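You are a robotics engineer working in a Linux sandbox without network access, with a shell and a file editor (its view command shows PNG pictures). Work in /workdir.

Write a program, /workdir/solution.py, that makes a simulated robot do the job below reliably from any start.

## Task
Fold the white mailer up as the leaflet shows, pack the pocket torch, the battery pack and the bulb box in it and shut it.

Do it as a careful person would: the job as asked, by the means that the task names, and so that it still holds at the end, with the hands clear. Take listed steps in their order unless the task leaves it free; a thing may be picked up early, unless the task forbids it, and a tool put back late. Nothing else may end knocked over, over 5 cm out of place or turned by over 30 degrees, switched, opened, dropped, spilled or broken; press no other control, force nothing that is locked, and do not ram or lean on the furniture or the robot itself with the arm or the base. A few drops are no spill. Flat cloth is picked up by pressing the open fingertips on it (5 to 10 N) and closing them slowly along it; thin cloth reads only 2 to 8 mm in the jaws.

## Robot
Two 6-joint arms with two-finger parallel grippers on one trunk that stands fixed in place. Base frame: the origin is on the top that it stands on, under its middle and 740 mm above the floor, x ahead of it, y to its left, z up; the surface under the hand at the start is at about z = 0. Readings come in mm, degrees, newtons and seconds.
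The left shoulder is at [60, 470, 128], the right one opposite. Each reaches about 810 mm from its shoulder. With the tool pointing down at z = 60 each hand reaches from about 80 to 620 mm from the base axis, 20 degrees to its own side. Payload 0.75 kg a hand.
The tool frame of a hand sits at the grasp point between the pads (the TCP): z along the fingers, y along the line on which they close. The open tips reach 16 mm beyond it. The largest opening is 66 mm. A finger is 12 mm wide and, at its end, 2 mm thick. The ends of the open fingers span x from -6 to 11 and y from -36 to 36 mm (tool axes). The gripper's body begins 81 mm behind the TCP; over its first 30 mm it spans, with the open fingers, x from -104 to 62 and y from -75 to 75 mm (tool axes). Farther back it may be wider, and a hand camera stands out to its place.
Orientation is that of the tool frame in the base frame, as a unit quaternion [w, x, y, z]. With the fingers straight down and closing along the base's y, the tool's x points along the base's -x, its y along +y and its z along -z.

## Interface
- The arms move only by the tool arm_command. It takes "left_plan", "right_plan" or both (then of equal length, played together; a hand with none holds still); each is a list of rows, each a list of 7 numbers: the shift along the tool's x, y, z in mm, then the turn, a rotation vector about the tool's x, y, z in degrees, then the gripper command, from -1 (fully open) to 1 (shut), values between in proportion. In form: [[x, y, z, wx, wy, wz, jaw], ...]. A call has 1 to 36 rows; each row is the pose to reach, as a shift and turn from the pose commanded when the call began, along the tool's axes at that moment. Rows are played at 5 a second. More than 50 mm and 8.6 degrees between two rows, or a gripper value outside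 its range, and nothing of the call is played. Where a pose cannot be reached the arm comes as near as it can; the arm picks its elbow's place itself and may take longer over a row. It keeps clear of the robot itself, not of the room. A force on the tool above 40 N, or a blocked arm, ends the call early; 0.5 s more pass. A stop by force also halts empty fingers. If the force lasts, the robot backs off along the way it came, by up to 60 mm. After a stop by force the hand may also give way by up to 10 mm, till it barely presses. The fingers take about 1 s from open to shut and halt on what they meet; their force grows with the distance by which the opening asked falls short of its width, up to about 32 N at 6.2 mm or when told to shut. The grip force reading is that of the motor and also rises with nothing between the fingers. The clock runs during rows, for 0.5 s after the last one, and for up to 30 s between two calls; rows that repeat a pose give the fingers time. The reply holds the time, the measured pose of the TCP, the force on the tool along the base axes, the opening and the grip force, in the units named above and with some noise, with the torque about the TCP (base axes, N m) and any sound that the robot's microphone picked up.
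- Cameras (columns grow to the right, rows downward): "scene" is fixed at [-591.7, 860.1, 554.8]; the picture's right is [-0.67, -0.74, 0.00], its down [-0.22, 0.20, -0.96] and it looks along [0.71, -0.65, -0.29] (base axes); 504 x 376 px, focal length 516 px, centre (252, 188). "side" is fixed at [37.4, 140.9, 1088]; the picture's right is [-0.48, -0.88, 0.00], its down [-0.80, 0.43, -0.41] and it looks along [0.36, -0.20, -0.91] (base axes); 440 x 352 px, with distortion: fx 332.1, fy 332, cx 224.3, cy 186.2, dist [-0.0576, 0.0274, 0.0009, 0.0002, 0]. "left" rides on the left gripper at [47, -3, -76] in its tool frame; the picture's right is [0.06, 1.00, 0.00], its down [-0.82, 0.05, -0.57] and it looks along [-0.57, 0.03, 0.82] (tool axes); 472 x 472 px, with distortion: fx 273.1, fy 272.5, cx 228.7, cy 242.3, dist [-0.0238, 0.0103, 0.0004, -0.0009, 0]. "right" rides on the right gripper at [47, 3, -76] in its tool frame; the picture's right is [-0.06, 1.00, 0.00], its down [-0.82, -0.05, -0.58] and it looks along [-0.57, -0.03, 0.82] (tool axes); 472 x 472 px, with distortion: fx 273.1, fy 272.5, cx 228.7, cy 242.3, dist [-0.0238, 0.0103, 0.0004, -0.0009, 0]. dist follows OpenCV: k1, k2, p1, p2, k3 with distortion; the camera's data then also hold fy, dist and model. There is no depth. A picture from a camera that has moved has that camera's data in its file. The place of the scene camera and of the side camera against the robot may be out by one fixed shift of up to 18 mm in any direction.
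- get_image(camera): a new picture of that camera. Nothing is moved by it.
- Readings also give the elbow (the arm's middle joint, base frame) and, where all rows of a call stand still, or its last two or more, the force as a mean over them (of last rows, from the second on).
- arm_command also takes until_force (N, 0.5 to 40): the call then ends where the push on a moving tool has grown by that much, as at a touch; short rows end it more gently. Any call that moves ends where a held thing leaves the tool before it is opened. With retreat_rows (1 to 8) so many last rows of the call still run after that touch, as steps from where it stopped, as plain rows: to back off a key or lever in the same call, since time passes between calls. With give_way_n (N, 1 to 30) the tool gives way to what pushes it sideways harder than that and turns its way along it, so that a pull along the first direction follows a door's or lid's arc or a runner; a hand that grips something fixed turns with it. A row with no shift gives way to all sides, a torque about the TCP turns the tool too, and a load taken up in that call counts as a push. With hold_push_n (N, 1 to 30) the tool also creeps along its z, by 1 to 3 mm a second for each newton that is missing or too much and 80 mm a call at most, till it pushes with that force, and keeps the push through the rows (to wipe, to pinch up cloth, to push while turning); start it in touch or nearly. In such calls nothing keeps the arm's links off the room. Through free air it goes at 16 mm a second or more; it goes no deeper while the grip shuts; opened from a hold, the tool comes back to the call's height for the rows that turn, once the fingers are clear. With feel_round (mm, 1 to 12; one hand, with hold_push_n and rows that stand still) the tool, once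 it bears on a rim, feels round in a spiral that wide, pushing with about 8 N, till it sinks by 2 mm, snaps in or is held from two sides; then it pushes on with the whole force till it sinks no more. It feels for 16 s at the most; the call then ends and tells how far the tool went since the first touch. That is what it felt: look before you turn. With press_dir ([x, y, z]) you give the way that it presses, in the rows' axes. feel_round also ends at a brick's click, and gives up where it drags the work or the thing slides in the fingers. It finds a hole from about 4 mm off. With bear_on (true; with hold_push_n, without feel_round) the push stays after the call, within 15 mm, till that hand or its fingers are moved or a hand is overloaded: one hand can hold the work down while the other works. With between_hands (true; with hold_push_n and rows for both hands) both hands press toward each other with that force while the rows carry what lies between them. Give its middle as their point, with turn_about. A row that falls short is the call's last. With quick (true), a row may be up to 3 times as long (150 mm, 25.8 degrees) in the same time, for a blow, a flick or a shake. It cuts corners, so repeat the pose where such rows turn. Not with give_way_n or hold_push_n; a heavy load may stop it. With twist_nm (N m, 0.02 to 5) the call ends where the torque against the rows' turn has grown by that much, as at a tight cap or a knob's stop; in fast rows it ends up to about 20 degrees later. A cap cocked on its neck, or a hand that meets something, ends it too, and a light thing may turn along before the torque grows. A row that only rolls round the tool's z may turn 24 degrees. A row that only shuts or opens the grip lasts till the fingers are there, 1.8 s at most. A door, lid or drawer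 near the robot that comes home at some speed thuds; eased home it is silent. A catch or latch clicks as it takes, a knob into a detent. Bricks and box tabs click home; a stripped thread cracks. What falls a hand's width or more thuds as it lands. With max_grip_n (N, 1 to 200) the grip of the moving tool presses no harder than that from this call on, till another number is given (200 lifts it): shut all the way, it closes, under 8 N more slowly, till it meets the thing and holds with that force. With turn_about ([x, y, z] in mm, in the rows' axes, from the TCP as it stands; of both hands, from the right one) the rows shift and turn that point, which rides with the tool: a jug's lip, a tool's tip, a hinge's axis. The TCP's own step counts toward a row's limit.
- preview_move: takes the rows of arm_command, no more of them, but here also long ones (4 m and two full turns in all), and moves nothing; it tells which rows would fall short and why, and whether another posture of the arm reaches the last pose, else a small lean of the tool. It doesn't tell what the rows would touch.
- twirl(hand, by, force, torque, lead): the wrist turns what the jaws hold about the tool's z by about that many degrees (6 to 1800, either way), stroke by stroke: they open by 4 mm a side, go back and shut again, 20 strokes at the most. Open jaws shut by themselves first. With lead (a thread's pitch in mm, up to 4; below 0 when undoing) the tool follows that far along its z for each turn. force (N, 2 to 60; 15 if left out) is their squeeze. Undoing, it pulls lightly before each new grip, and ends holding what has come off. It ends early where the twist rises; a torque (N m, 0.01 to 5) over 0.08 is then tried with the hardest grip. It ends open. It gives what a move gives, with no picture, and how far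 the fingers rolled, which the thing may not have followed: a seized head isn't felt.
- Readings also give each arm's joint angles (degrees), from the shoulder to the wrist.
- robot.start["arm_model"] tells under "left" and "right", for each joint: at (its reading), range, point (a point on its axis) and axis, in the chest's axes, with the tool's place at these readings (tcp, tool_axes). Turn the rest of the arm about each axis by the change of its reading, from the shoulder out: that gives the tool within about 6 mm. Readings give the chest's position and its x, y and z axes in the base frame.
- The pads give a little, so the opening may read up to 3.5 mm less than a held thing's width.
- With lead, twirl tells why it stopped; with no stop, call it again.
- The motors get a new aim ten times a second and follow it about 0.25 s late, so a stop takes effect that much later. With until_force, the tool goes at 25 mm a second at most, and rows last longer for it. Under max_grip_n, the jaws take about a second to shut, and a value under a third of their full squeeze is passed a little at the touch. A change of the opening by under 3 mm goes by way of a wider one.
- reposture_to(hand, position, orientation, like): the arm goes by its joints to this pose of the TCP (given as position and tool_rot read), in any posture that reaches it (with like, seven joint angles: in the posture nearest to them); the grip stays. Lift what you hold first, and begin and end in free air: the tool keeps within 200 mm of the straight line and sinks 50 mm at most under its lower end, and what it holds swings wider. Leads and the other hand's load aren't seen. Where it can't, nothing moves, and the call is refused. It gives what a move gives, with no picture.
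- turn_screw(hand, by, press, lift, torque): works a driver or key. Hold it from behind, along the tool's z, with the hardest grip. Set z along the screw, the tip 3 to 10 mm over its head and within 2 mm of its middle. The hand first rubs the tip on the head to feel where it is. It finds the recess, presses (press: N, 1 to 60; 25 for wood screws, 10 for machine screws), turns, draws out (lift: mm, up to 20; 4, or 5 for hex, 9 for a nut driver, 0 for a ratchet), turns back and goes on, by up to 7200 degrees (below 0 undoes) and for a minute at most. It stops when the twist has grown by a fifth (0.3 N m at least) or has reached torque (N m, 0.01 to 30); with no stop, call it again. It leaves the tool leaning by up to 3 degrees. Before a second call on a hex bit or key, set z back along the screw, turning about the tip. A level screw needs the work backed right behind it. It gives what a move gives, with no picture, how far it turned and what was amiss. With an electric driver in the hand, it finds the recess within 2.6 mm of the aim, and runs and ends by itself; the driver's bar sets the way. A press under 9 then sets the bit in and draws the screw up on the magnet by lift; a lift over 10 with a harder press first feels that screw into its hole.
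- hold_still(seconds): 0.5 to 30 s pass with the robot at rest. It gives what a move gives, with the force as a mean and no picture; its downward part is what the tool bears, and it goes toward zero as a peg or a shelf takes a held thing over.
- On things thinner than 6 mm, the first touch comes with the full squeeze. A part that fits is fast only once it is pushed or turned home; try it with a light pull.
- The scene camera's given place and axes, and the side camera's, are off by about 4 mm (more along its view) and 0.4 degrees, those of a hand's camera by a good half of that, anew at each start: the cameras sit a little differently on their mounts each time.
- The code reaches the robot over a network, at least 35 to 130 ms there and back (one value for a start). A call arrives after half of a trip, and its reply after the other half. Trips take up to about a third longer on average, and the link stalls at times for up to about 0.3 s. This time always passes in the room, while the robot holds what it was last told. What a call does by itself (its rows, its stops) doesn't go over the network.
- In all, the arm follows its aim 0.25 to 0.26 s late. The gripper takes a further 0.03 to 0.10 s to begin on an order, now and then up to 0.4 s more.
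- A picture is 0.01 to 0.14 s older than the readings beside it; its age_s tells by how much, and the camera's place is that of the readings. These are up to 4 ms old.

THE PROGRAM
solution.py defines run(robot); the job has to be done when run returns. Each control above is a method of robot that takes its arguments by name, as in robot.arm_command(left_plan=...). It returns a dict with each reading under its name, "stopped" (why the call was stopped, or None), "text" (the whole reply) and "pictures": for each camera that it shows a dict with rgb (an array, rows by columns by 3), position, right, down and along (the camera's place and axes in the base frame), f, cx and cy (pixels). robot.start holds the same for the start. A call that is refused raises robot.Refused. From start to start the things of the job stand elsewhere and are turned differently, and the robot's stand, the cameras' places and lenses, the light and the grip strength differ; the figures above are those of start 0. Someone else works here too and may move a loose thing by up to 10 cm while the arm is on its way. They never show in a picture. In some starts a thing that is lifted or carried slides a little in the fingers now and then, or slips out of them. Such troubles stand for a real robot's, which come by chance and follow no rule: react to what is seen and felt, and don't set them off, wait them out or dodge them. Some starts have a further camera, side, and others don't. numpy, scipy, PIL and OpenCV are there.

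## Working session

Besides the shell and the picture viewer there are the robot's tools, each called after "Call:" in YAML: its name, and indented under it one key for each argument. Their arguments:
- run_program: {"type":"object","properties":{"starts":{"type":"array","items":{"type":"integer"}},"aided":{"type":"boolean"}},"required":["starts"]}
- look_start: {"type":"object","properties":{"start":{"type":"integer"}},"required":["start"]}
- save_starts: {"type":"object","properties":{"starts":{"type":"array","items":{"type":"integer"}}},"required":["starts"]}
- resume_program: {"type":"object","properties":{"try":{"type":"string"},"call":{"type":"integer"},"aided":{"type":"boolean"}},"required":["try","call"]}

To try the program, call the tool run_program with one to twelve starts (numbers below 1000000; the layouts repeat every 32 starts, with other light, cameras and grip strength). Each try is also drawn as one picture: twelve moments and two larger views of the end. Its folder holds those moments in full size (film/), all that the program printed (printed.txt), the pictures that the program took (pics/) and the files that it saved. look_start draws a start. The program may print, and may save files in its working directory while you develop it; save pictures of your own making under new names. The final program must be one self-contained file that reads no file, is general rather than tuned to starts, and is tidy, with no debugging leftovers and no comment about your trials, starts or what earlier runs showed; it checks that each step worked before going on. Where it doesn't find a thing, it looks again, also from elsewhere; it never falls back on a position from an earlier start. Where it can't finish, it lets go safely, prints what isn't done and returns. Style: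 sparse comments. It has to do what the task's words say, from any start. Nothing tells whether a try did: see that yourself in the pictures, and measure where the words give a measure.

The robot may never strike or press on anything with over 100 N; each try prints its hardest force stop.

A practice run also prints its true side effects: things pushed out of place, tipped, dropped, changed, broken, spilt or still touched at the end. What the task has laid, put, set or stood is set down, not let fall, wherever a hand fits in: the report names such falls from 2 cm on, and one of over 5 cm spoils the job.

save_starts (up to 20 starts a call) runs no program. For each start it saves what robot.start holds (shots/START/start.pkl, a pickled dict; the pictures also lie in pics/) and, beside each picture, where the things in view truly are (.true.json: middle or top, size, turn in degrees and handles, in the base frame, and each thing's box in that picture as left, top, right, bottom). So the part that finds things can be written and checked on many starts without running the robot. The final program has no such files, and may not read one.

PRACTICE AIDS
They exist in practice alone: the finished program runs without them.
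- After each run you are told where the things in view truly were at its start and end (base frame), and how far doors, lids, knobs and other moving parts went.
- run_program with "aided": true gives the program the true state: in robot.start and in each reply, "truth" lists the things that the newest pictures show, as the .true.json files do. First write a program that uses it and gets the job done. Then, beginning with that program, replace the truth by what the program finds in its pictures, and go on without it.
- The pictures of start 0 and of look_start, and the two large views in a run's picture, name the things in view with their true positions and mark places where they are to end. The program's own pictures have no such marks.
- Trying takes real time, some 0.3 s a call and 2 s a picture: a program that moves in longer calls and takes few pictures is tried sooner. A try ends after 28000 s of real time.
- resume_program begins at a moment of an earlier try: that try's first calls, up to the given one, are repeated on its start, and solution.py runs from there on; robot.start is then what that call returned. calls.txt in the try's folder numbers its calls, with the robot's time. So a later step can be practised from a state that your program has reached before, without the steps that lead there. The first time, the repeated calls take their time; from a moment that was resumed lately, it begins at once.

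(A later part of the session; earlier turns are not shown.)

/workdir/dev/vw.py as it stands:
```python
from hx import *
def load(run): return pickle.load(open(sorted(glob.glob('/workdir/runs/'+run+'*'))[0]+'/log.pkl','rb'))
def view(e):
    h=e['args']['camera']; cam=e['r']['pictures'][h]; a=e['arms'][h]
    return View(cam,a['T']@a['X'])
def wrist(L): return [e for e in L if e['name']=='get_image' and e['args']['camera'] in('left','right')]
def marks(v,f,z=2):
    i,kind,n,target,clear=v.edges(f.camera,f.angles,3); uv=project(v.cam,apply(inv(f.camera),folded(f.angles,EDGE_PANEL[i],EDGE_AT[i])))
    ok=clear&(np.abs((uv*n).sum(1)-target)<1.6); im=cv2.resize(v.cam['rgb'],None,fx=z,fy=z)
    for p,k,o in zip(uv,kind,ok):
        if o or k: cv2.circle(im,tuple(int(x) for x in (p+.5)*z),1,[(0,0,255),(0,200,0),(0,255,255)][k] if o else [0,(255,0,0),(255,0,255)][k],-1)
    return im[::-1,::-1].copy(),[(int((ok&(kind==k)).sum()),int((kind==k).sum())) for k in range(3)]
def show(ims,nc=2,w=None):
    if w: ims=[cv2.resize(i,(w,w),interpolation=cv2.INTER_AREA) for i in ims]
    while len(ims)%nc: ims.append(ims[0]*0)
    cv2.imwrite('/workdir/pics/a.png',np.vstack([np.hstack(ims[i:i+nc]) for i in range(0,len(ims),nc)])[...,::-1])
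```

```bash
cd /workdir; cat src/g_job.py
```

```text
# ---------------------------------------------------------------- the job

FRONT = ['front', 'front ear+', 'front ear-']
BACK = ['back', 'back ear+', 'back ear-', 'lid', 'tuck', 'wing+', 'wing-']
WALLS = {'front': (), 'back': ()}
# where the hands reach best for the long walls, the side walls, the packing, the left wing and the lid
FOR_WALLS, FOR_SIDES = planar(218, -118, 0), planar(290, -90, 90)
FOR_PACKING = {'left': planar(290, 20, 90), 'right': planar(290, -50, 90)}
FOR_WING, FOR_LID = planar(310, -20, 90), planar(310, 45, 90)
# place in the mailer, the hand's tilt away from the lid, its rolls, and whether it grips the item lengthwise
PACKING = {TORCH: ((12, 22), 26, (90, -90), False), BATTERY: ((22, -20), 3, (180,), True),
           BULB: ((-38, -16), 3, (180,), False)}


class Job(Hands):
    def bent(self, name):
        return self.angles.get(name, 0)

    def prise(self, arm, name, length, along, peak=40):
        """Raises a flat flap: one fingertip stands by its crease, the other pinches its cut edge and lifts it."""
        def plan(finger):
            H = self.M @ crease(name, self.angles)
            return [H @ tool(aim(180, tilt - a, 90 * finger), [length - 61, along, z], w, finger) for a, z, w in track]

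        lifting = (0, 0, 0, 0, 0, 2, 5, 8, *np.linspace(12, peak, 7), *[peak] * 12)
        track = [(0, 25, 66), (0, .5, 66), (0, .5, 63), *[(a, .5, 60) for a in lifting]]
        for tilt in (2.4, 2.9, 2, 2.6, 3.2):
            if self.bent(name) > 9.5:
                return
            poses = self.work(arm, plan, (1, -1), 66, [name])
            self.move(arm, *poses[:2], mm=6)
            self.bear(arm, 8)
            self.follow(arm, poses[2:10], openings=[45] * 8, max_grip_n=6)
            arm.press = 13
            self.follow(arm, poses[10:])
            self.note(f'prised {arm.width}')
            self.grip(arm, 66, max_grip_n=200)
            arm.press = 0
            self.move(arm, raised(poses[-1], 20), raised(poses[0], 45), degrees=8)
            self.settle(arm, 3)
            self.adopt(self.weigh(self.picture(arm), [self.M], {name: (12, 24)}, (12, 12, 4), WIDE[1:]), [name])
        need(self.bent(name) > 9.5, f'the {name} flap does not come up')

    def sweep(self, arm, track, moving, turns=(0,), rolls=(90, -90), leans=(0,), holder=None):
        """Poses that take a fingertip along a track of (point, crease frame, tilt, opening).

        The hand points against the frame's z, tilted toward its crease; a negative opening names the leading finger."""
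        def plan(variant):
            turn, roll, lean = variant
            return [self.M @ tool(H[:3, :3] @ aim(180 + turn, tilt, roll) @ rot(EY * lean * sin(roll)), point, w, -sin(roll))
                    for point, H, tilt, w in track]

        return self.work(arm, plan, list(itertools.product(turns, rolls, leans)), abs(track[0][3]), moving, holder)

    def wedge(self, name, bent, radius, along, tilt):
        """A row of a track that squeezes a flap toward its parent, with a fingertip behind each."""
        angles = {**self.angles, **bent}
        H, point = crease(name, angles), on_flap(name, angles, radius, along)
        return point, H, tilt, -max(0, (apply(inv(H), point)[2] + 2.5) / sin(tilt))

    def arc(self, name, along, rows, opening=0):
        H = crease(name, self.angles)
        return [(on_flap(name, {**self.angles, name: a}, r, along), H, tilt, opening) for a, r, tilt in rows]

    def lay_out(self):
        """Sets aside the items that are in the way and slides the blank to where both hands reach it."""
        walls_up = folded({'front': 90, 'back': 90}, GRID_PANEL, GRID_AT)[::2]
        later = [(blend(FOR_WALLS, FOR_SIDES, t), walls_up, 22 + 8 * t) for t in np.linspace(0, 1, 9)]
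        later.append((FOR_WALLS, GRID_AT[::2], 30))
        for _ in range(11):
            self.park(self.left)
            self.survey(self.right)
            steps, places = self.way_to(FOR_WALLS)
            swept = later + [(M, GRID_AT[::2], 18) for M in places]
            keep_off = np.concatenate([np.c_[apply(M, P), np.full(len(P), margin)] for M, P, margin in swept])
            for name in ITEMS:
                if self.holder(name) or distance(item_spheres(name, self.seek(name)), keep_off) < 0:
                    self.put_aside(self.pick(name), keep_off)
            self.note(f'view steps {steps.ravel()}')
            if alike(self.M, FOR_WALLS, 14, 5):
                return
            step = steps.sum(0) * [1, 1, 0] if abs(steps[1, 2]) < 4 else steps[0] if norm(steps[0]) > 15 else steps[1]
            self.park(self.left)
            self.slide(step / np.ceil(max(1, abs(step[2]) / 85)) * (1, 1, 1.15))
        need(alike(self.M, FOR_WALLS, 35, 10), 'the blank does not get to its place')

    def fold_front(self):
        arm, holder = self.right, self.left
        self.park(holder)
        self.survey(arm, {'front': (20, 55, 88)})
        if self.bent('front') < 80:
            self.prise(arm, 'front', 62.5, 40)
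            rows = [(25, 85, 45), (0, 75, 45), (3, 53, 45)] + [(a, 53 - a / 25, 45) for a in (*range(15, 151, 15), 154)]
            holding = [(15, 38, -90)], [{'front': a} for a in (60, 120, 150)]
            poses = self.sweep(arm, self.arc('front', 30, rows), FRONT, (0, 20, -20), holder=holding)
            self.move(arm, *poses[:3], mm=6)
            self.move(arm, *poses[3:], mm=10)
            self.call('hold_still', seconds=10)
            self.note('over')
            self.move(arm, *poses[:5:-1], raised(poses[0], 50), mm=15)
            self.angles.update({'front': 88, 'front ear+': -12, 'front ear-': -12})
            self.note('front done#')
            self.lift_off(holder)
            self.park(holder)
            self.survey(arm, {'front': (20, 55), 'front ear+': (), 'front ear-': ()})
        need(self.bent('front') > 78, 'the front wall does not stay up')

    def fold_back(self):
        arm, holder = self.left, self.right
        holding = [(143, -10, 180), (170, 0, 180), (143, -20, 130)], [{'back': a} for a in range(30, 151, 20)]
        self.park(holder)
        self.survey(arm, {'back': (35, 70, 88), 'tuck': (20,)})
        if self.bent('back') < 45:
            self.prise(arm, 'tuck', 56.8, 0)
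            rows = [(10, 240, 40), (0, 230, 40), (2, 205, 40)] + [(a, 204, max(40, 10 + a / 3)) for a in range(10, 141, 10)]
            poses = self.sweep(arm, self.arc('back', -20, rows, 66), BACK, (0, 20, -20), holder=holding)
            self.move(arm, *poses[:3], mm=6)
            self.move(arm, *poses[3:], mm=15, rest=12)
            self.note('over')
            self.move(arm, *poses[:10:-1], pose(None, self.M[:3, :3] @ [0, 170, 5]) @ poses[11], mm=15)
            self.angles['back'], holding = 70, None
            self.note('raised#')
        if self.bent('back') < 80:
            rows = [(35, 110, 55), (50, 50, 55)] + [(a, 50 - a / 40, 55) for a in (*range(60, 151, 15), 154)]
            poses = self.sweep(arm, self.arc('back', -45, rows), BACK, (0, 15, -15), holder=holding)
            self.move(arm, *poses, mm=8)
            self.insist(arm, poses[-1])
            self.call('hold_still', seconds=10)
            self.note('dwelt')
            self.move(arm, *poses[:2:-1], poses[0], mm=12)
            self.angles['back'] = 88
            self.note('back done#')
            self.lift_off(holder)
            self.park(arm)
            self.survey(holder, {'back': (35, 65), 'lid': (), 'tuck': ()})
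        need(self.bent('back') > 78, 'the back wall does not stay up')

    def bring(self, side, wall, goal):
        self.seize(side, wall, None if alike(self.M, goal) else goal)

    def fold_ears(self, side):
        arm, H = self.hands[side], crease('outer' + MARK[side], {})
        names = [f'{wall} ear{MARK[side]}' for wall in ('back', 'front')]
        self.bring(-side, 'front', FOR_SIDES)
        self.survey(arm, {**WALLS, **dict.fromkeys(names, (0, 45, 85))})
        for name, way, twist in zip(names, (side, -side), (22, 10)):
            if self.bent(name) > 65:
                continue
            track = [(on_flap(name, {**self.angles, name: a}, 38, 17 * way, 5),
                      H @ planar(0, 0, -way * np.interp(a, (0, 150), (-5, twist))), 52, 0)
                     for a in (-50, *range(-30, 136, 15), 145)]
            track.insert(0, (track[0][0] + [55 * side, 0, 40], *track[0][1:]))
            poses = self.sweep(arm, track, [name], (0, 10, -10), (90, -90, 180))
            self.move(arm, *poses, mm=8, rest=18)
            self.note('ear over')
            self.move(arm, *poses[:8:-1], back(poses[9], 50), mm=15)
            self.angles[name] = 86
            self.note('ear done#')
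        self.survey(arm, {**WALLS, **dict.fromkeys(names, (0, 45))})
        need(min(map(self.bent, names)) > 60, 'an ear does not stay in')

    def upright(self, arm, side):
        """Takes the lid by a wing and brings the back wall upright."""
        def plan(variant):
            A, B = (self.across('lid', {'back': a}, 55, -100 * side, *variant) for a in ((self.bent('back') + 90) / 2, 94))
            return [back(A, 65), A, B, back(B, 70)]

        poses = self.work(arm, plan, list(itertools.product(-side * np.array([45, 60, 75]), (1, -1))), 66)
        self.move(arm, *poses[:3], openings=[66, 66, 6], mm=8, rest=6)
        self.grip(arm, 50)
        self.move(arm, poses[3], mm=20)
        self.angles['back'] = 88
        self.note('upright')
        self.survey(arm, WALLS)

    def fold_side(self, side):
        """Raises a side wall and rolls its inner half over, between the fingers, till the tabs are in their slots."""
        arm = self.hands[side]
        names = outer, rim, inner = [part + MARK[side] for part in ('outer', 'rim', 'inner')]
        self.seize(-side, 'front' if side < 0 else 'outer')
        self.survey(arm, {**WALLS, **({outer: (0, 55), rim: (0, 55), inner: ()} if self.bent(inner) > 9.5 else {})})
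        if side < 0 and self.bent('back') < 87:
            self.upright(arm, side)
        self.prise(arm, inner, 60.7, -15 * side, 36)
        H = crease(outer, self.angles)

        def row(wall, top, flap, radius, tilt, opening):
            point = on_flap(inner, {outer: wall, rim: top, inner: flap}, radius, -20 * side)
            return point, H, tilt, -(min(66, (90.5 - side * point[0]) / cos(tilt)) if opening is None else opening)

        rise = [(0, 0, 25, 85, 40, 0), (0, 0, 0, 75, 40, 0), (0, 0, 3, 51, 40, 0), (0, 0, 20, 50, 40, 0),
                (12, 8, 24, 49, 40, 0), *[(wall, 8, 26, 49, 42, 0) for wall in (25, 40, 55, 70, 82, 93)]]
        leave = [(wall, 0, 10, 49, 48, 0) for wall in (70, 45, 20)]
        roll = [(20, 3, 15, 8, 52, 0), (40, 3, 15, 8, 52, 0), (55, 3, 15, 8, 48, 20), (70, 3, 15, 8, 44, 50),
                (88, 3, 15, 8, 40, 66), (90, 25, 18, 9, 40, 66), (90, 50, 20, 11, 40, 66), (90, 75, 22, 14, 40, 66),
                (90, 100, 25, 19, 40, 66)]
        lower = [(90, 95, 40, 31, 32, None), (90, 90, 55, 42, 24, None), (90, 85, 72, 47, 17, None)]
        track = [row(*r) for r in rise + leave + roll + lower]
        track += [(np.array([side * (90.3 - w * cos(tilt) / 2), -20, 15 + w * sin(tilt) / 2]), H, tilt, 0)
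                  for tilt, w in ((15, 20), (7, 14), (0, 10), (-6, 10))]
        poses, openings = self.sweep(arm, track, names), [abs(r[3]) for r in track]
        self.move(arm, *poses[:11], mm=8, rest=12)
        self.angles[outer], self.clicks = 55, 0
        self.move(arm, *poses[11:15], mm=12)
        self.move(arm, *poses[15:19], openings=openings[15:19], mm=7)
        self.move(arm, *poses[19:23], openings=openings[19:23], mm=4, rest=15)
        self.note('rim')
        self.angles.update({rim: 55, inner: 35})
        self.move(arm, *poses[23:26], openings=openings[23:26], mm=5)
        self.note('rolled')
        for _ in range(5):
            self.move(arm, poses[-4], openings=[26], mm=5)
            self.grip(arm, 0, max_grip_n=200)
            self.move(arm, *poses[-3:], mm=3, degrees=2.5)
            self.note(f'turn {arm.width}')
            self.grip(arm, 26)
            if self.clicks >= 2:
                break
        self.move(arm, poses[-2], raised(poses[-2], 90), mm=15)
        self.note('side done#')
        need(self.clicks >= 2, 'the tabs of a side wall do not click home')
        self.angles.update(dict.fromkeys([*names, 'back ear' + MARK[side], 'front ear' + MARK[side], 'back', 'front'], 90))

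    def packed(self, view, name):
        """Whether the view shows the item on the mailer's floor, clear of where the flaps go."""
        for _, P in view.find(name, CARD):
            S = item_spheres(name, inv(self.M) @ P)
            self.note(f'view packed {name} {S[:, :2].mean(0)}')
            if np.all(np.abs(S[:, :2] - (0, 4)) + .7 * S[:, 3:] < (70, 51)):
                return True
        return False

    def pack(self):
        for name, ((x, y), tilt, rolls, lengthwise) in PACKING.items():
            def plan(roll):
                T = self.M @ tool(aim(90, tilt, roll) @ rot(EY * arm.lean), [x, y + tilt / 10, CARD + 4.5 + tilt / 12])
                return [back(T, 90), T]

            if name in self.inside:
                continue
            if not any(arm.holds in ITEMS for arm in self.arms):
                arm = self.nearer(self.seek(name)[:3, 3])
                if not alike(self.M, FOR_PACKING[arm.name]):
                    self.seize(-1, 'outer', FOR_PACKING[arm.name])
                self.release(self.right)
                self.park(self.other(arm))
                self.survey(arm, {'lid': ()})
            arm = self.pick(name, lengthwise)
            self.set_down(arm, self.work(arm, plan, rolls, None)[1], 90)
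            self.inside.add(name)
            self.note('put#')
        self.park(self.left)
        view = self.survey(self.right, tilts=(4, 9))
        self.inside = {name for name in PACKING if self.packed(view, name)}
        need(len(self.inside) == len(PACKING), 'not all of the items are seen in the mailer')

    def bend_tuck(self):
        """Takes the tuck flap between the fingers and turns it over, with the lid leaning back."""
        def plan(variant):
            way = [self.across('tuck', {'lid': lid, 'tuck': tuck}, 11, 0, *variant) for lid, tuck in steps]
            return [back(way[0], 85), *way, back(way[-1], 85)]

        arm = self.right
        self.bring(1, 'outer', FOR_LID)
        self.survey(arm, {'lid': (), 'tuck': (20, 56)})
        if self.bent('tuck') < 48:
            steps = [(self.bent('lid'), self.bent('tuck')), (-4, 40), (-8, 52), (-11, 65), (-13, 80), (-15, 95), (-16, 106),
                     (-6, 80), (3, 58)]
            poses = self.work(arm, plan, list(itertools.product((40, 50), (1, -1))), 40, ['lid', 'tuck'])
            self.move(arm, *poses[:2], mm=10)
            self.grip(arm, 0, max_grip_n=200)
            self.move(arm, *poses[2:8], mm=7, rest=20)
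            self.note(f'tuck over {arm.width}#')
            self.move(arm, *poses[8:10], mm=10, degrees=6)
            self.grip(arm, 36)
            self.move(arm, poses[10], mm=15)
            self.angles['tuck'] = 57
            self.note('tuck done')
            self.survey(arm, {'lid': (), 'tuck': (20,)})
        need(self.bent('tuck') > 45, 'the tuck flap does not stay bent')

    def fold_wing(self, side):
        """Folds a wing onto the lid between the fingers; the lid gives way forward as it is pushed."""
        arm, name = self.hands[side], 'wing' + MARK[side]
        self.bring(-side, 'outer', FOR_WING if side > 0 else FOR_LID)
        self.survey(arm, {'lid': (), name: (0, 50, 95)})
        if self.bent(name) < 88:
            self.bear(self.other(arm), 8)
            lids = np.interp(range(12), (1, 4), (self.bent('lid'), max(self.bent('lid'), 3)))
            track = [self.wedge(name, {name: a, 'lid': lid}, 44, 53 * side, min(120, 180 - a / 2))
                     for a, lid in zip((-15, -15, *range(0, 161, 20), 168), lids)]
            track[0] = (track[0][0] + track[0][1][:3, :3] @ [45, 0, -25], *track[0][1:])
            poses, openings = self.sweep(arm, track, [name], leans=side * np.array([15, 30, 42])), [abs(r[3]) for r in track]
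            self.move(arm, *poses[1:], openings=openings[1:], mm=7)
            self.note('wing over')
            self.call('hold_still', seconds=5)
            self.move(arm, *poses[-2:5:-1], openings=openings[-2:5:-1], mm=15)
            self.move(arm, back(poses[6], 60), mm=15)
            self.angles[name] = 95
            self.note('wing done#')
            self.survey(arm, {'lid': (), name: (0, 50)})
        need(self.bent(name) > 84, 'a wing does not stay folded')

    def shut(self):
        """Squeezes the tuck flap toward the lid, steers it in behind the front wall and presses the lid down."""
        arm = self.right
        self.release(self.left)
        self.park(self.left)
        self.survey(arm, {'lid': (0, 50), 'tuck': ()})
        start, tuck = self.bent('lid'), self.bent('tuck')
        steps = [(start, tuck, 116), (start, tuck, 116), (3, 80, 120), (8, 100, 124), (20, 112, 124),
                 *[(lid, 118, 124) for lid in (30, 40, 50, 58, 64, 69)]] if start < 72 else []
        track = [self.wedge('tuck', {'lid': max(lid, start), 'tuck': tuck}, 33, 0, tilt) for lid, tuck, tilt in steps]
        for lid, tilt in ((72, 126), (77, 138), (83, 150), (90, 165), (93, 168)):
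            angles = {**self.angles, 'lid': lid}
            track.append((on_flap('lid', angles, 67, 0, 2.5), crease('tuck', angles), tilt, 62))
        track[0] = (track[0][0] + track[0][1][:3, :3] @ [28, 0, -35], *track[0][1:])
        poses, lag = self.sweep(arm, track, ['lid', 'tuck', 'wing+', 'wing-'], leans=(0, 15, 30, 45)), np.zeros(3)
        for i in range(1, len(poses)):
            self.move(arm, pose(None, lag) @ poses[i], openings=[abs(track[i][3])], mm=7, degrees=3)
            if 2 < i < len(poses) - 2:
                lag += .7 * (poses[i] - arm.at)[:3, 3]
                lag *= min(1, 14 / (norm(lag) + .01))
            self.note(f'shut {i} w{arm.width}' + '#' * (i in (7, 10)))
        self.bear(arm, 8)
        self.call('hold_still', seconds=10)
        above = (arm.at - poses[-1])[2, 3]
        self.note(f'above {above:.1f}')
        self.lift_off(arm)
        self.angles.update(lid=90, tuck=90)
        self.note('shut done#')
        self.survey(arm, {**WALLS, 'lid': (50, 65)})
        need(above < 12 and self.bent('lid') > 74, 'the lid does not stay shut')

    def finish(self):
        self.recover()
        for arm in self.arms:
            if arm.holds:
                self.put_aside(arm, np.c_[apply(self.M, folded(self.angles, GRID_PANEL, GRID_AT)), np.full(len(GRID_AT), 20)])
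            self.park(arm)

    def steps(self):
        return [('finding the things', self.take_stock), ('laying the blank ready', self.lay_out),
                ('the front wall', self.fold_front), ('the back wall', self.fold_back),
                ('the left ears', lambda: self.fold_ears(1)), ('the right ears', lambda: self.fold_ears(-1)),
                ('the right wall', lambda: self.fold_side(-1)), ('the left wall', lambda: self.fold_side(1)),
                ('packing', self.pack), ('the left wing', lambda: self.fold_wing(1)), ('the tuck flap', self.bend_tuck),
                ('the right wing', lambda: self.fold_wing(-1)), ('shutting', self.shut)]

    def do(self):
        steps = self.steps()
        while steps and self.failures < 5:
            try:
                self.note(f'STEP {steps[0][0]}')
                steps[0][1]()
                steps, self.failures = steps[1:], 0
            except (Trouble, self.robot.Refused) as trouble:
                print(f'At {steps[0][0]}: {trouble}')
                self.note(f'TROUBLE {trouble}#')
                self.failures += 1
                self.recover()
        print('Not done: ' + ', '.join(what for what, _ in steps) if steps else 'The mailer is folded, packed and shut.')
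        try:
            self.finish()
        except (Trouble, self.robot.Refused) as trouble:
            print(f'At taking the hands away: {trouble}')


def run(robot):
    Job(robot).do()
```

```bash
cd /workdir; cat dev/hx.py dev/full.py dev/upto.py dev/ed.py rs.sh dev/res.py dev/sh.sh dev/dry.sh; nproc; free -g; df -h /workdir | tail -1
```

```text
from sol import *
import pickle,glob,time,os
np.set_printoptions(suppress=True,precision=1,linewidth=250)
NM={'front wall':'front','back wall':'back','lid':'lid','tuck flap':'tuck'}
for a,t in (('left','-'),('right','+')):
    NM.update({f'{a} back ear':'back ear'+t,f'{a} front ear':'front ear'+t,f'{a} lid wing':'wing'+t,f'{a} outer wall':'outer'+t,f'{a} wall top':'rim'+t,f'{a} inner wall':'inner'+t})
def SH(n): return n.replace('back ear','be').replace('front ear','fe').replace('outer','o').replace('inner','i').replace('rim','r').replace('wing','w')
def S(v): return '('+','.join(str(int(round(x))) for x in v)+')'
def out(*a):
    with open('dbg.txt','a') as f: print(*a,file=f)
def truth(r,name='white mailer'):
    t=[t for t in r.get('truth',[]) if t['name']==name]; return t[0] if t else None
def tangles(r): return {NM[t['name'][13:]]:t['now'] for t in r.get('truth',[]) if t['name'][13:] in NM}
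def tpose(r,name='white mailer'):
    m=truth(r,name); return planar(*m['centre'][:2],m['yaw']) if m else None
class Dev(Job):
    def __init__(s,robot):
        s.log=[]; s.n=0; s.ta={}; s.shown={}; s.last=None; s.tag=''; s.ti={}; s.clock=0; s.marks=True; super().__init__(robot)
    def call(s,name,**k):
        r=super().call(name,**k); s.n+=1; s.ta.update(tangles(r)); s.clock=r.get('clock',s.clock)
        s.ti.update({t['name']:t for t in r.get('truth',[]) if t['name'] in ITEMS})
        if 'hand' in k: s.last=k['hand']
        for h in ('left','right'):
            if h+'_plan' in k: s.last=h
        s.log.append(dict(n=s.n,name=name,args=k if name!='arm_command' else None,r=r,M=s.M,ang=dict(s.angles),ta=dict(s.ta),tag=s.tag,arms={a.name:dict(q=a.q,want=a.want,off=a.offset,X=a.mount,X0=a.given_mount,T=a.at,width=a.width) for a in s.arms}))
        t=r.get('text','')
        snd=[l for l in t.split('\n') if any(w in l for w in ('sound','heard','click','thud','short by','out of reach'))]
        if r.get('stopped') or snd: out(f'  {s.n} !!',r.get('stopped') or '',*[l[:150] for l in snd])
        return r
    def note(s,what):
        s.tag=what.strip('#')
        if what.endswith('#'): s.call('get_image',camera=getattr(s,'cam','scene'))
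        r=s.log[-1]['r'] if s.log else {}; o=f'{s.n:3d} {s.tag}:'
        if getattr(s,'quiet',None) and what.startswith(s.quiet): return
        for k,v in sorted(s.ta.items()):
            if abs(v-s.shown.get(k,0))>1.5: o+=f' {SH(k)}={v:.0f}'; s.shown[k]=v
        m=truth(r)
        if m and s.M is not None: o+=f" M{S([*apply(inv(s.M),m['centre'])[:2],wrap(m['yaw']-yaw_of(s.M))])}"+(f" t{m['tilt']}" if m['tilt'] else '')
        if s.last and s.M is not None and not what.startswith(('look','work','view','cal')):
            a=getattr(s,s.last); I=inv(s.M); o+=f' {a.name[0]}{S(apply(I@a.at,[4,0,16]))} e{S(I[:3,:3]@(a.at-a.goal)[:3,3])} F{S(I[:3,:3]@a.force)}'
        if what.startswith('item'):
            nm=what[5:]; P=s.items.get(nm); t=s.ti.get(nm)
            o=f'{s.n:3d} {s.tag}: '+('none' if P is None else f'{S(P[:2,3])}'+(f" err{S([*apply(inv(P),t['centre'])[:2],wrap(t['yaw']-yaw_of(P))])}" if t else ''))
        if what.startswith(('put','down')):
            o+=' '+' '.join(f"{k[:3]}{S([*apply(inv(s.M),t['centre']),wrap(t['yaw']-yaw_of(s.M)),t['tilt']])}" for k,t in s.ti.items())
        if what.startswith('STEP'):
            s.step=[n for n,_ in Job.steps(s)].index(what[5:])
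            o+=f' clock {s.clock:.0f}'
            if s.marks and s.n: s.mark(str(s.n))
        out(o)
    def mark(s,name):
        robot,log=s.robot,s.log; s.robot=None; s.log=[]; pickle.dump(s,open(f'mark_{name}.pkl','wb')); s.robot,s.log=robot,log
    def choose(s,arm,options,around=None,fingers=None,limit=60,costs=None):
        s.cost=99
        try: return super().choose(arm,options,around,fingers,limit,costs)
        finally:
            if s.cost>float(os.environ.get('WHY',999)):
                m=s.other(arm); A=np.r_[s.fixtures,m.spheres(m.q,'all') if around is None else around]; I=inv(s.M); rows=[]
                for k,poses in enumerate(options):
                    for q in arm.postures(poses[0])[0]:
                        try: p=arm.line(poses,q-arm.offset,25,8)
                        except Trouble as e: rows.append((999,f'      {k} {e} q{S(q)}')); continue
                        c=s.clearance(arm,p,A,fingers); i=c.argmin(); P=arm.spheres(p[i],fingers); D=cdist(P[:,:3],A[:,:3])-P[:,3:]-A[:,3]; a,b=np.unravel_index(D.argmin(),D.shape)
                        f=np.abs(np.diff(p,axis=0)).max(); ro=min(map(arm.room,p)); q5=np.abs(p[:,4]).min()
                        rows.append((max(0,f-14)+max(0,10-ro)+max(0,14-q5)+1.5*max(0,20-c.min()),f'      {k} fast {f:.0f} room {ro:.0f} q5 {q5:.0f} clear {c.min():.0f} at {i}/{len(p)} sph{a} {D.min():.0f} vs {S(apply(I,A[b,:3]))} q{S(p[0])}'))
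                for r in sorted(rows)[:int(os.environ.get('TOP',3))]: out(r[1])
    def steps(s): return Job.steps(s)[getattr(s,'first',0):getattr(s,'lastt',99)+1]
    def sync(s): s.angles.update(s.ta)
    def save(s):
        for e in s.log:
            if e['name']!='get_image': e['r']={k:v for k,v in e['r'].items() if k!='pictures'}
        pickle.dump(s.log,open('log.pkl','wb'))
def restore(robot,run,name):
    j=pickle.load(open(glob.glob(f'/workdir/runs/{run}*/mark_{name}.pkl')[0],'rb')); j.robot=robot; j.clicks=0
    j.call('hold_still',seconds=.5)
    for a in j.arms: a.sent=None; a.press=getattr(a,'press',0)
    return j
from hx import *
import traceback
def run(robot):
    j=Dev(robot)
    try: j.do()
    except Exception: out(traceback.format_exc()); raise
    finally: j.save()
from hx import *
import traceback,json
def run(robot):
    j=Dev(robot); j.lastt=json.load(open('/workdir/dev/res.json'))['last']
    try: j.do()
    except Exception: out(traceback.format_exc()); raise
    finally: j.save()
S='/workdir/src/'; A,B,C,D,L,H,J=(S+f for f in ('a_geo.py','b_model.py','c_see.py','d_arm.py','e_look.py','f_hands.py','g_job.py'))
def sub(f,a,b,n=1):
    s=open(f).read(); assert a in s,(f,a); open(f,'w').write(s.replace(a,b,n))
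def span(f,a,b,new):
    s=open(f).read(); i=s.index(a); k=s.index(b,i+1) if b else len(s); open(f,'w').write(s[:i]+new+s[k:])
#!/bin/bash
# rs.sh run call [last step]
echo "{\"run\":\"$1\",\"call\":$2,\"last\":${3:-99}}" > /workdir/dev/res.json; /workdir/mk.sh res
from hx import *
import traceback,json
def run(robot):
    c=json.load(open('/workdir/dev/res.json')); j=restore(robot,c['run'],c['call']); j.marks=True
    try:
        if c.get('code'): exec(c['code'])
        else: j.first=j.step; j.lastt=c['last']; j.do()
    except Exception: out(traceback.format_exc()); raise
    finally: j.save()
#!/bin/bash
for r in /workdir/runs/$1*; do echo == $r; sed 's/np.[a-z]*64//g' $r/dbg.txt | sed -n "/${2:-.}/,\$p" | grep -v "${3:-zzz}" | cut -c1-${W:-150}; done
#!/bin/bash
cd /workdir/dev; export OMP_NUM_THREADS=1 OPENBLAS_NUM_THREADS=1
M='look,over,front done,raised,dwelt,back done,ear,prised,rim,rolled,turn,side done,shut ,wing,tuck,seized,carried,gripped,down,put,STEP the,STEP sh,STEP fi,view leaf'
timeout 570 python3 fk.py "$1" "$M" > /tmp/d0.txt 2>&1 & timeout 570 python3 fk.py "$2" "$M" > /tmp/d1.txt 2>&1; wait; cat /tmp/d0.txt /tmp/d1.txt > /tmp/d.txt
2
               total        used        free      shared  buff/cache   available
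Mem:               3           0           3           0           0           3
Swap:              0           0           0
/dev/vda        252G  3.7G   78G   5% /
```

```bash
cd /workdir; W=140 dev/sh.sh 052_start1 'STEP laying' 'zzz' | head -60; ls runs | tail -8
```

```text
== /workdir/runs/052_start1
 31 STEP laying the blank ready: M(-2,0,1) r(-87,233,301) e(0,0,1) F(-3,-4,4) clock 40
 33 look 586 0.91 0.00 : M(-1,1,1)
 44 item pocket torch: (311,66) err(-3,-2,1)
 49 gripped 15.6: M(-1,1,1) l(49,-217,1) e(0,1,-2) F(-1,0,3)
 57 down 15.6: M(-1,1,1) l(-15,-361,5) e(-1,0,0) F(-1,1,2) poc(-15,-358,13,-114,0) bat(-84,335,8,-139,0) bul(-157,284,8,-126,0)
 60 item pocket torch: (405,190) err(-2,-3,1)
 60 view steps [   1.7   29.7    0.     0.     0.  -166.2  -77.   116.     0. ]: M(-1,1,1)
 62 work 11 cost 1: M(-1,1,1)
 67 look 59 0.93 0.00 : M(-2,0,1)
 69 slid: M(-1,-2,1) r(0,52,3) e(0,-2,0) F(1,12,18)
 73 look 710 0.93 0.00 : M(-1,0,0)
 73 view steps [   0.     0.     0.     0.     0.  -166.7  -76.9  114.5    0. ]: M(-1,0,0)
 73 work 0 cost 2: M(-1,0,0)
 76 work hold [   0.    54.  -234.1] 40 0 cost 5: M(-1,0,0)
 81 look 147 0.87 0.00 : M(-1,0,0)
 89 look 104 0.90 0.01 : M(-1,0,0)
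 91 slid: M(21,9,9) r(-101,169,3) e(4,-1,1) F(-9,-8,18)
 99 look 439 0.96 0.00 : M(1,-4,1)
 99 view steps [  0.    0.    0.    0.    0.  -79.2 -68.2  98.8   0. ]: M(1,-4,1)
 99 work 10 cost 3: M(1,-4,1)
102 work hold [   0.    54.  -145.8] 30 0 cost 4: M(1,-4,1)
107 look 50 0.93 0.00 : M(0,-1,1)
114 look 102 0.70 0.00 : M(-2,0,1)
  117 !! stopped in row 8 (right hand): the force on the tool passed its limit at 40 N (the readings are from after the stop); the commanded
118 TROUBLE stopped in row 8 (right hand): the force on the tool passed its limit at 40 N (the readings are from after the stop); the comman
124 STEP laying the blank ready: M(-31,55,-72) r(-121,135,58) e(0,1,2) F(0,1,-3) clock 170
131 look 70 0.09 0.21 : M(-31,55,-72)
134 look 717 0.78 0.00 : M(2,1,0)
134 view steps [  0.    0.    0.    0.    0.   -6.9 -57.4  75.2   0. ]: M(2,1,0)
134 work 10 cost 2: M(2,1,0)
136 work hold [  0.   54.  -78.4] 30 0 cost 3: M(2,1,0)
141 look 106 1.00 0.00 : M(1,0,0)
149 look 74 0.73 0.00 : M(1,1,0)
151 slid: M(1,2,2) r(-104,-80,3) e(1,0,0) F(6,-12,21)
159 look 645 0.83 0.00 : M(4,-1,1)
159 view steps [  0.    0.    0.    0.    0.   -0.1 -53.8  71.4   0. ]: M(4,-1,1)
159 work 0 cost -0: M(4,-1,1)
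165 look 55 0.83 0.00 : M(4,0,1)
167 slid: M(6,4,2) r(-3,61,2) e(-3,6,0) F(3,-7,14)
171 look 576 0.96 0.00 : M(2,0,0)
171 view steps [ 0.   0.   0.   0.   0.  -1.9 -2.6 -3.   0. ]: M(2,0,0)
171 STEP the front wall: M(2,0,0) r(-63,-53,116) e(-1,0,1) F(0,0,0) clock 237
173 look 673 0.89 0.00 front~-0: M(4,-1,0)
173 work 1 cost 3: M(4,-1,0)
176 look 215 0.98 0.00 : M(1,-1,0)
180 prised 60.3: front=40 M(2,-1,0) r(39,-77,22) e(-1,0,2) F(-4,-7,14)
183 look 214 0.96 0.00 front~17: front=17 M(2,-1,0)
183 work [ 20 -90   0] cost 13: M(2,-1,0)
186 work hold [ 15  38 -90] 30 180 cost 4: M(2,-1,0)
190 look 61 0.86 0.00 : M(3,-1,0)
198 look 234 0.88 0.00 : M(1,1,0)
201 over: front=148 fe+=-33 fe-=-33 M(2,3,1) r(31,-14,26) e(1,-2,1) F(-5,-13,10)
203 front done: front=88 fe+=-16 fe-=-16 M(2,3,1) r(29,-129,83) e(-1,2,-2) F(2,2,-3)
209 look 673 0.90 0.00 front~87 front ear+~-15 front ear-~-16: M(3,1,0)
209 STEP the back wall: M(3,1,0) r(-118,53,114) e(-1,1,-2) F(1,0,2) clock 305
212 look 552 0.82 0.00 back~0 tuck~-0: M(2,0,0)
212 work -1 cost 2: M(2,0,0)
216 look 146 1.00 0.00 : M(2,0,0)
220 prised 43.9: tuck=12 M(4,2,0) l(-1,234,17) e(-1,-3,-4) F(0,1,6)
047_start0
048_start0
049_start0
050_start0
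051_start0
052_start1
052_start9
053_start1
```

```bash
cd /workdir; cat dev/lg.py dev/wing.py; W=170 dev/sh.sh 053 | head -50; cat runs/053*/printed.txt | tail -5; ls runs/053*
```

```text
import sys
from vw import *
L=load(sys.argv[1])
for e in L:
    if int(sys.argv[2])<=e['n']<=int(sys.argv[3]) and 'left_position' in e['r']:
        I=inv(e['M']); o=f"{e['n']} {e['name'][:5]} {e['tag'][:12]}"
        for h in ('left','right'):
            if len(sys.argv)>4 and sys.argv[4]!=h[0]: continue
            a=e['arms'][h]; o+=f" | {h[0]}{S(apply(I@a['T'],[4,0,16]))} F{S(I[:3,:3]@e['r'][h+'_ft_force'])} w{a['width']:.0f}"
        P=tpose(e['r']); o+=f" M{S([*(I@P)[:2,3],yaw_of(I@P)])}" if P is not None else ''
        print(o,e['r'].get('clock'))
from hx import *
import traceback,json
def run(robot):
    j=restore(robot,'052_start1',603); j.marks=False
    try:
        arm,name,side=j.right,'wing-',-1; self=j
        j.survey(arm,{'lid':(),name:(0,)})
        self.bear(self.other(arm), 8)
        lids = np.interp(range(12), (1, 4), (self.bent('lid'), max(self.bent('lid'), 3)))
        track = [self.wedge(name, {name: a, 'lid': lid}, 44, 53 * side, min(120, 180 - a / 2)) for a, lid in zip((-15, -15, *range(0, 161, 20), 168), lids)]
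        track[0] = (track[0][0] + track[0][1][:3, :3] @ [45, 0, -25], *track[0][1:])
        poses, openings = self.sweep(arm, track, [name], leans=side * np.array([15, 30, 42])), [abs(r[3]) for r in track]
        for i in range(1,12):
            self.move(arm,poses[i],openings=[openings[i]],mm=7); self.shown={}; l=self.left
            ta=self.ta; Mt=tpose(self.log[-1]['r']); tip=apply(poses[i]*0+arm.at,[4,openings[i]/2,16]); tip2=apply(arm.at,[4,-openings[i]/2,16])
            H=inv(Mt@crease(name,{**self.angles,**ta}))
            out(i,'back %.0f lid %.0f wing %.0f'%(ta['back'],ta['lid'],ta[name]),'tips',S(apply(H,tip)),S(apply(H,tip2)),'M',S([*(inv(self.M)@Mt)[:2,3],yaw_of(inv(self.M)@Mt)]),'t',truth(self.log[-1]['r'])['tilt'],'F',S(self.M[:3,:3].T@arm.force))
    except Exception: out(traceback.format_exc()); raise
    finally: j.save()
== /workdir/runs/053_start1
606 look 124 0.73 0.01 lid~-1 wing-~-1: back=88 M(1,-3,0) t1
608 work [  0 -90 -15] cost 8: M(1,-3,0)
615 look 65 0.78 0.00 : tuck=58 M(0,-4,0)
1 back 88 lid 1 wing 1 tips (41,-51,-16) (41,-51,-16) M (0,-4,0) t 0 F (-3,3,1)
2 back 88 lid 1 wing 1 tips (44,-49,-4) (44,-49,-4) M (0,-4,0) t 0 F (-3,2,-1)
3 back 88 lid 1 wing 11 tips (33,-51,-8) (41,-50,6) M (0,-5,1) t 0 F (-3,3,2)
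4 back 88 lid 1 wing 16 tips (16,-51,-11) (33,-49,18) M (-1,-7,2) t 0 F (-5,5,2)
5 back 88 lid 8 wing 43 tips (-1,-49,-16) (23,-51,22) M (-1,-9,3) t 0 F (-6,2,2)
6 back 88 lid 7 wing 69 tips (-17,-49,-14) (12,-50,30) M (-1,-9,3) t 1 F (-7,3,2)
7 back 88 lid 5 wing 98 tips (-32,-49,-9) (-4,-49,37) M (-1,-8,2) t 0 F (-7,2,1)
8 back 88 lid 1 wing 115 tips (-41,-50,0) (-15,-48,41) M (0,-6,1) t 0 F (-7,1,1)
9 back 88 lid 1 wing 135 tips (-41,-51,2) (-28,-49,35) M (0,-5,0) t 0 F (-5,3,2)
10 back 88 lid 1 wing 157 tips (-40,-51,1) (-36,-50,22) M (0,-5,0) t 0 F (-4,3,2)
11 back 88 lid 0 wing 165 tips (-41,-51,2) (-39,-50,16) M (0,-5,0) t 0 F (-4,2,2)
calls.txt
dbg.txt
film
film.png
log.pkl
pics
printed.txt
solution.py
```

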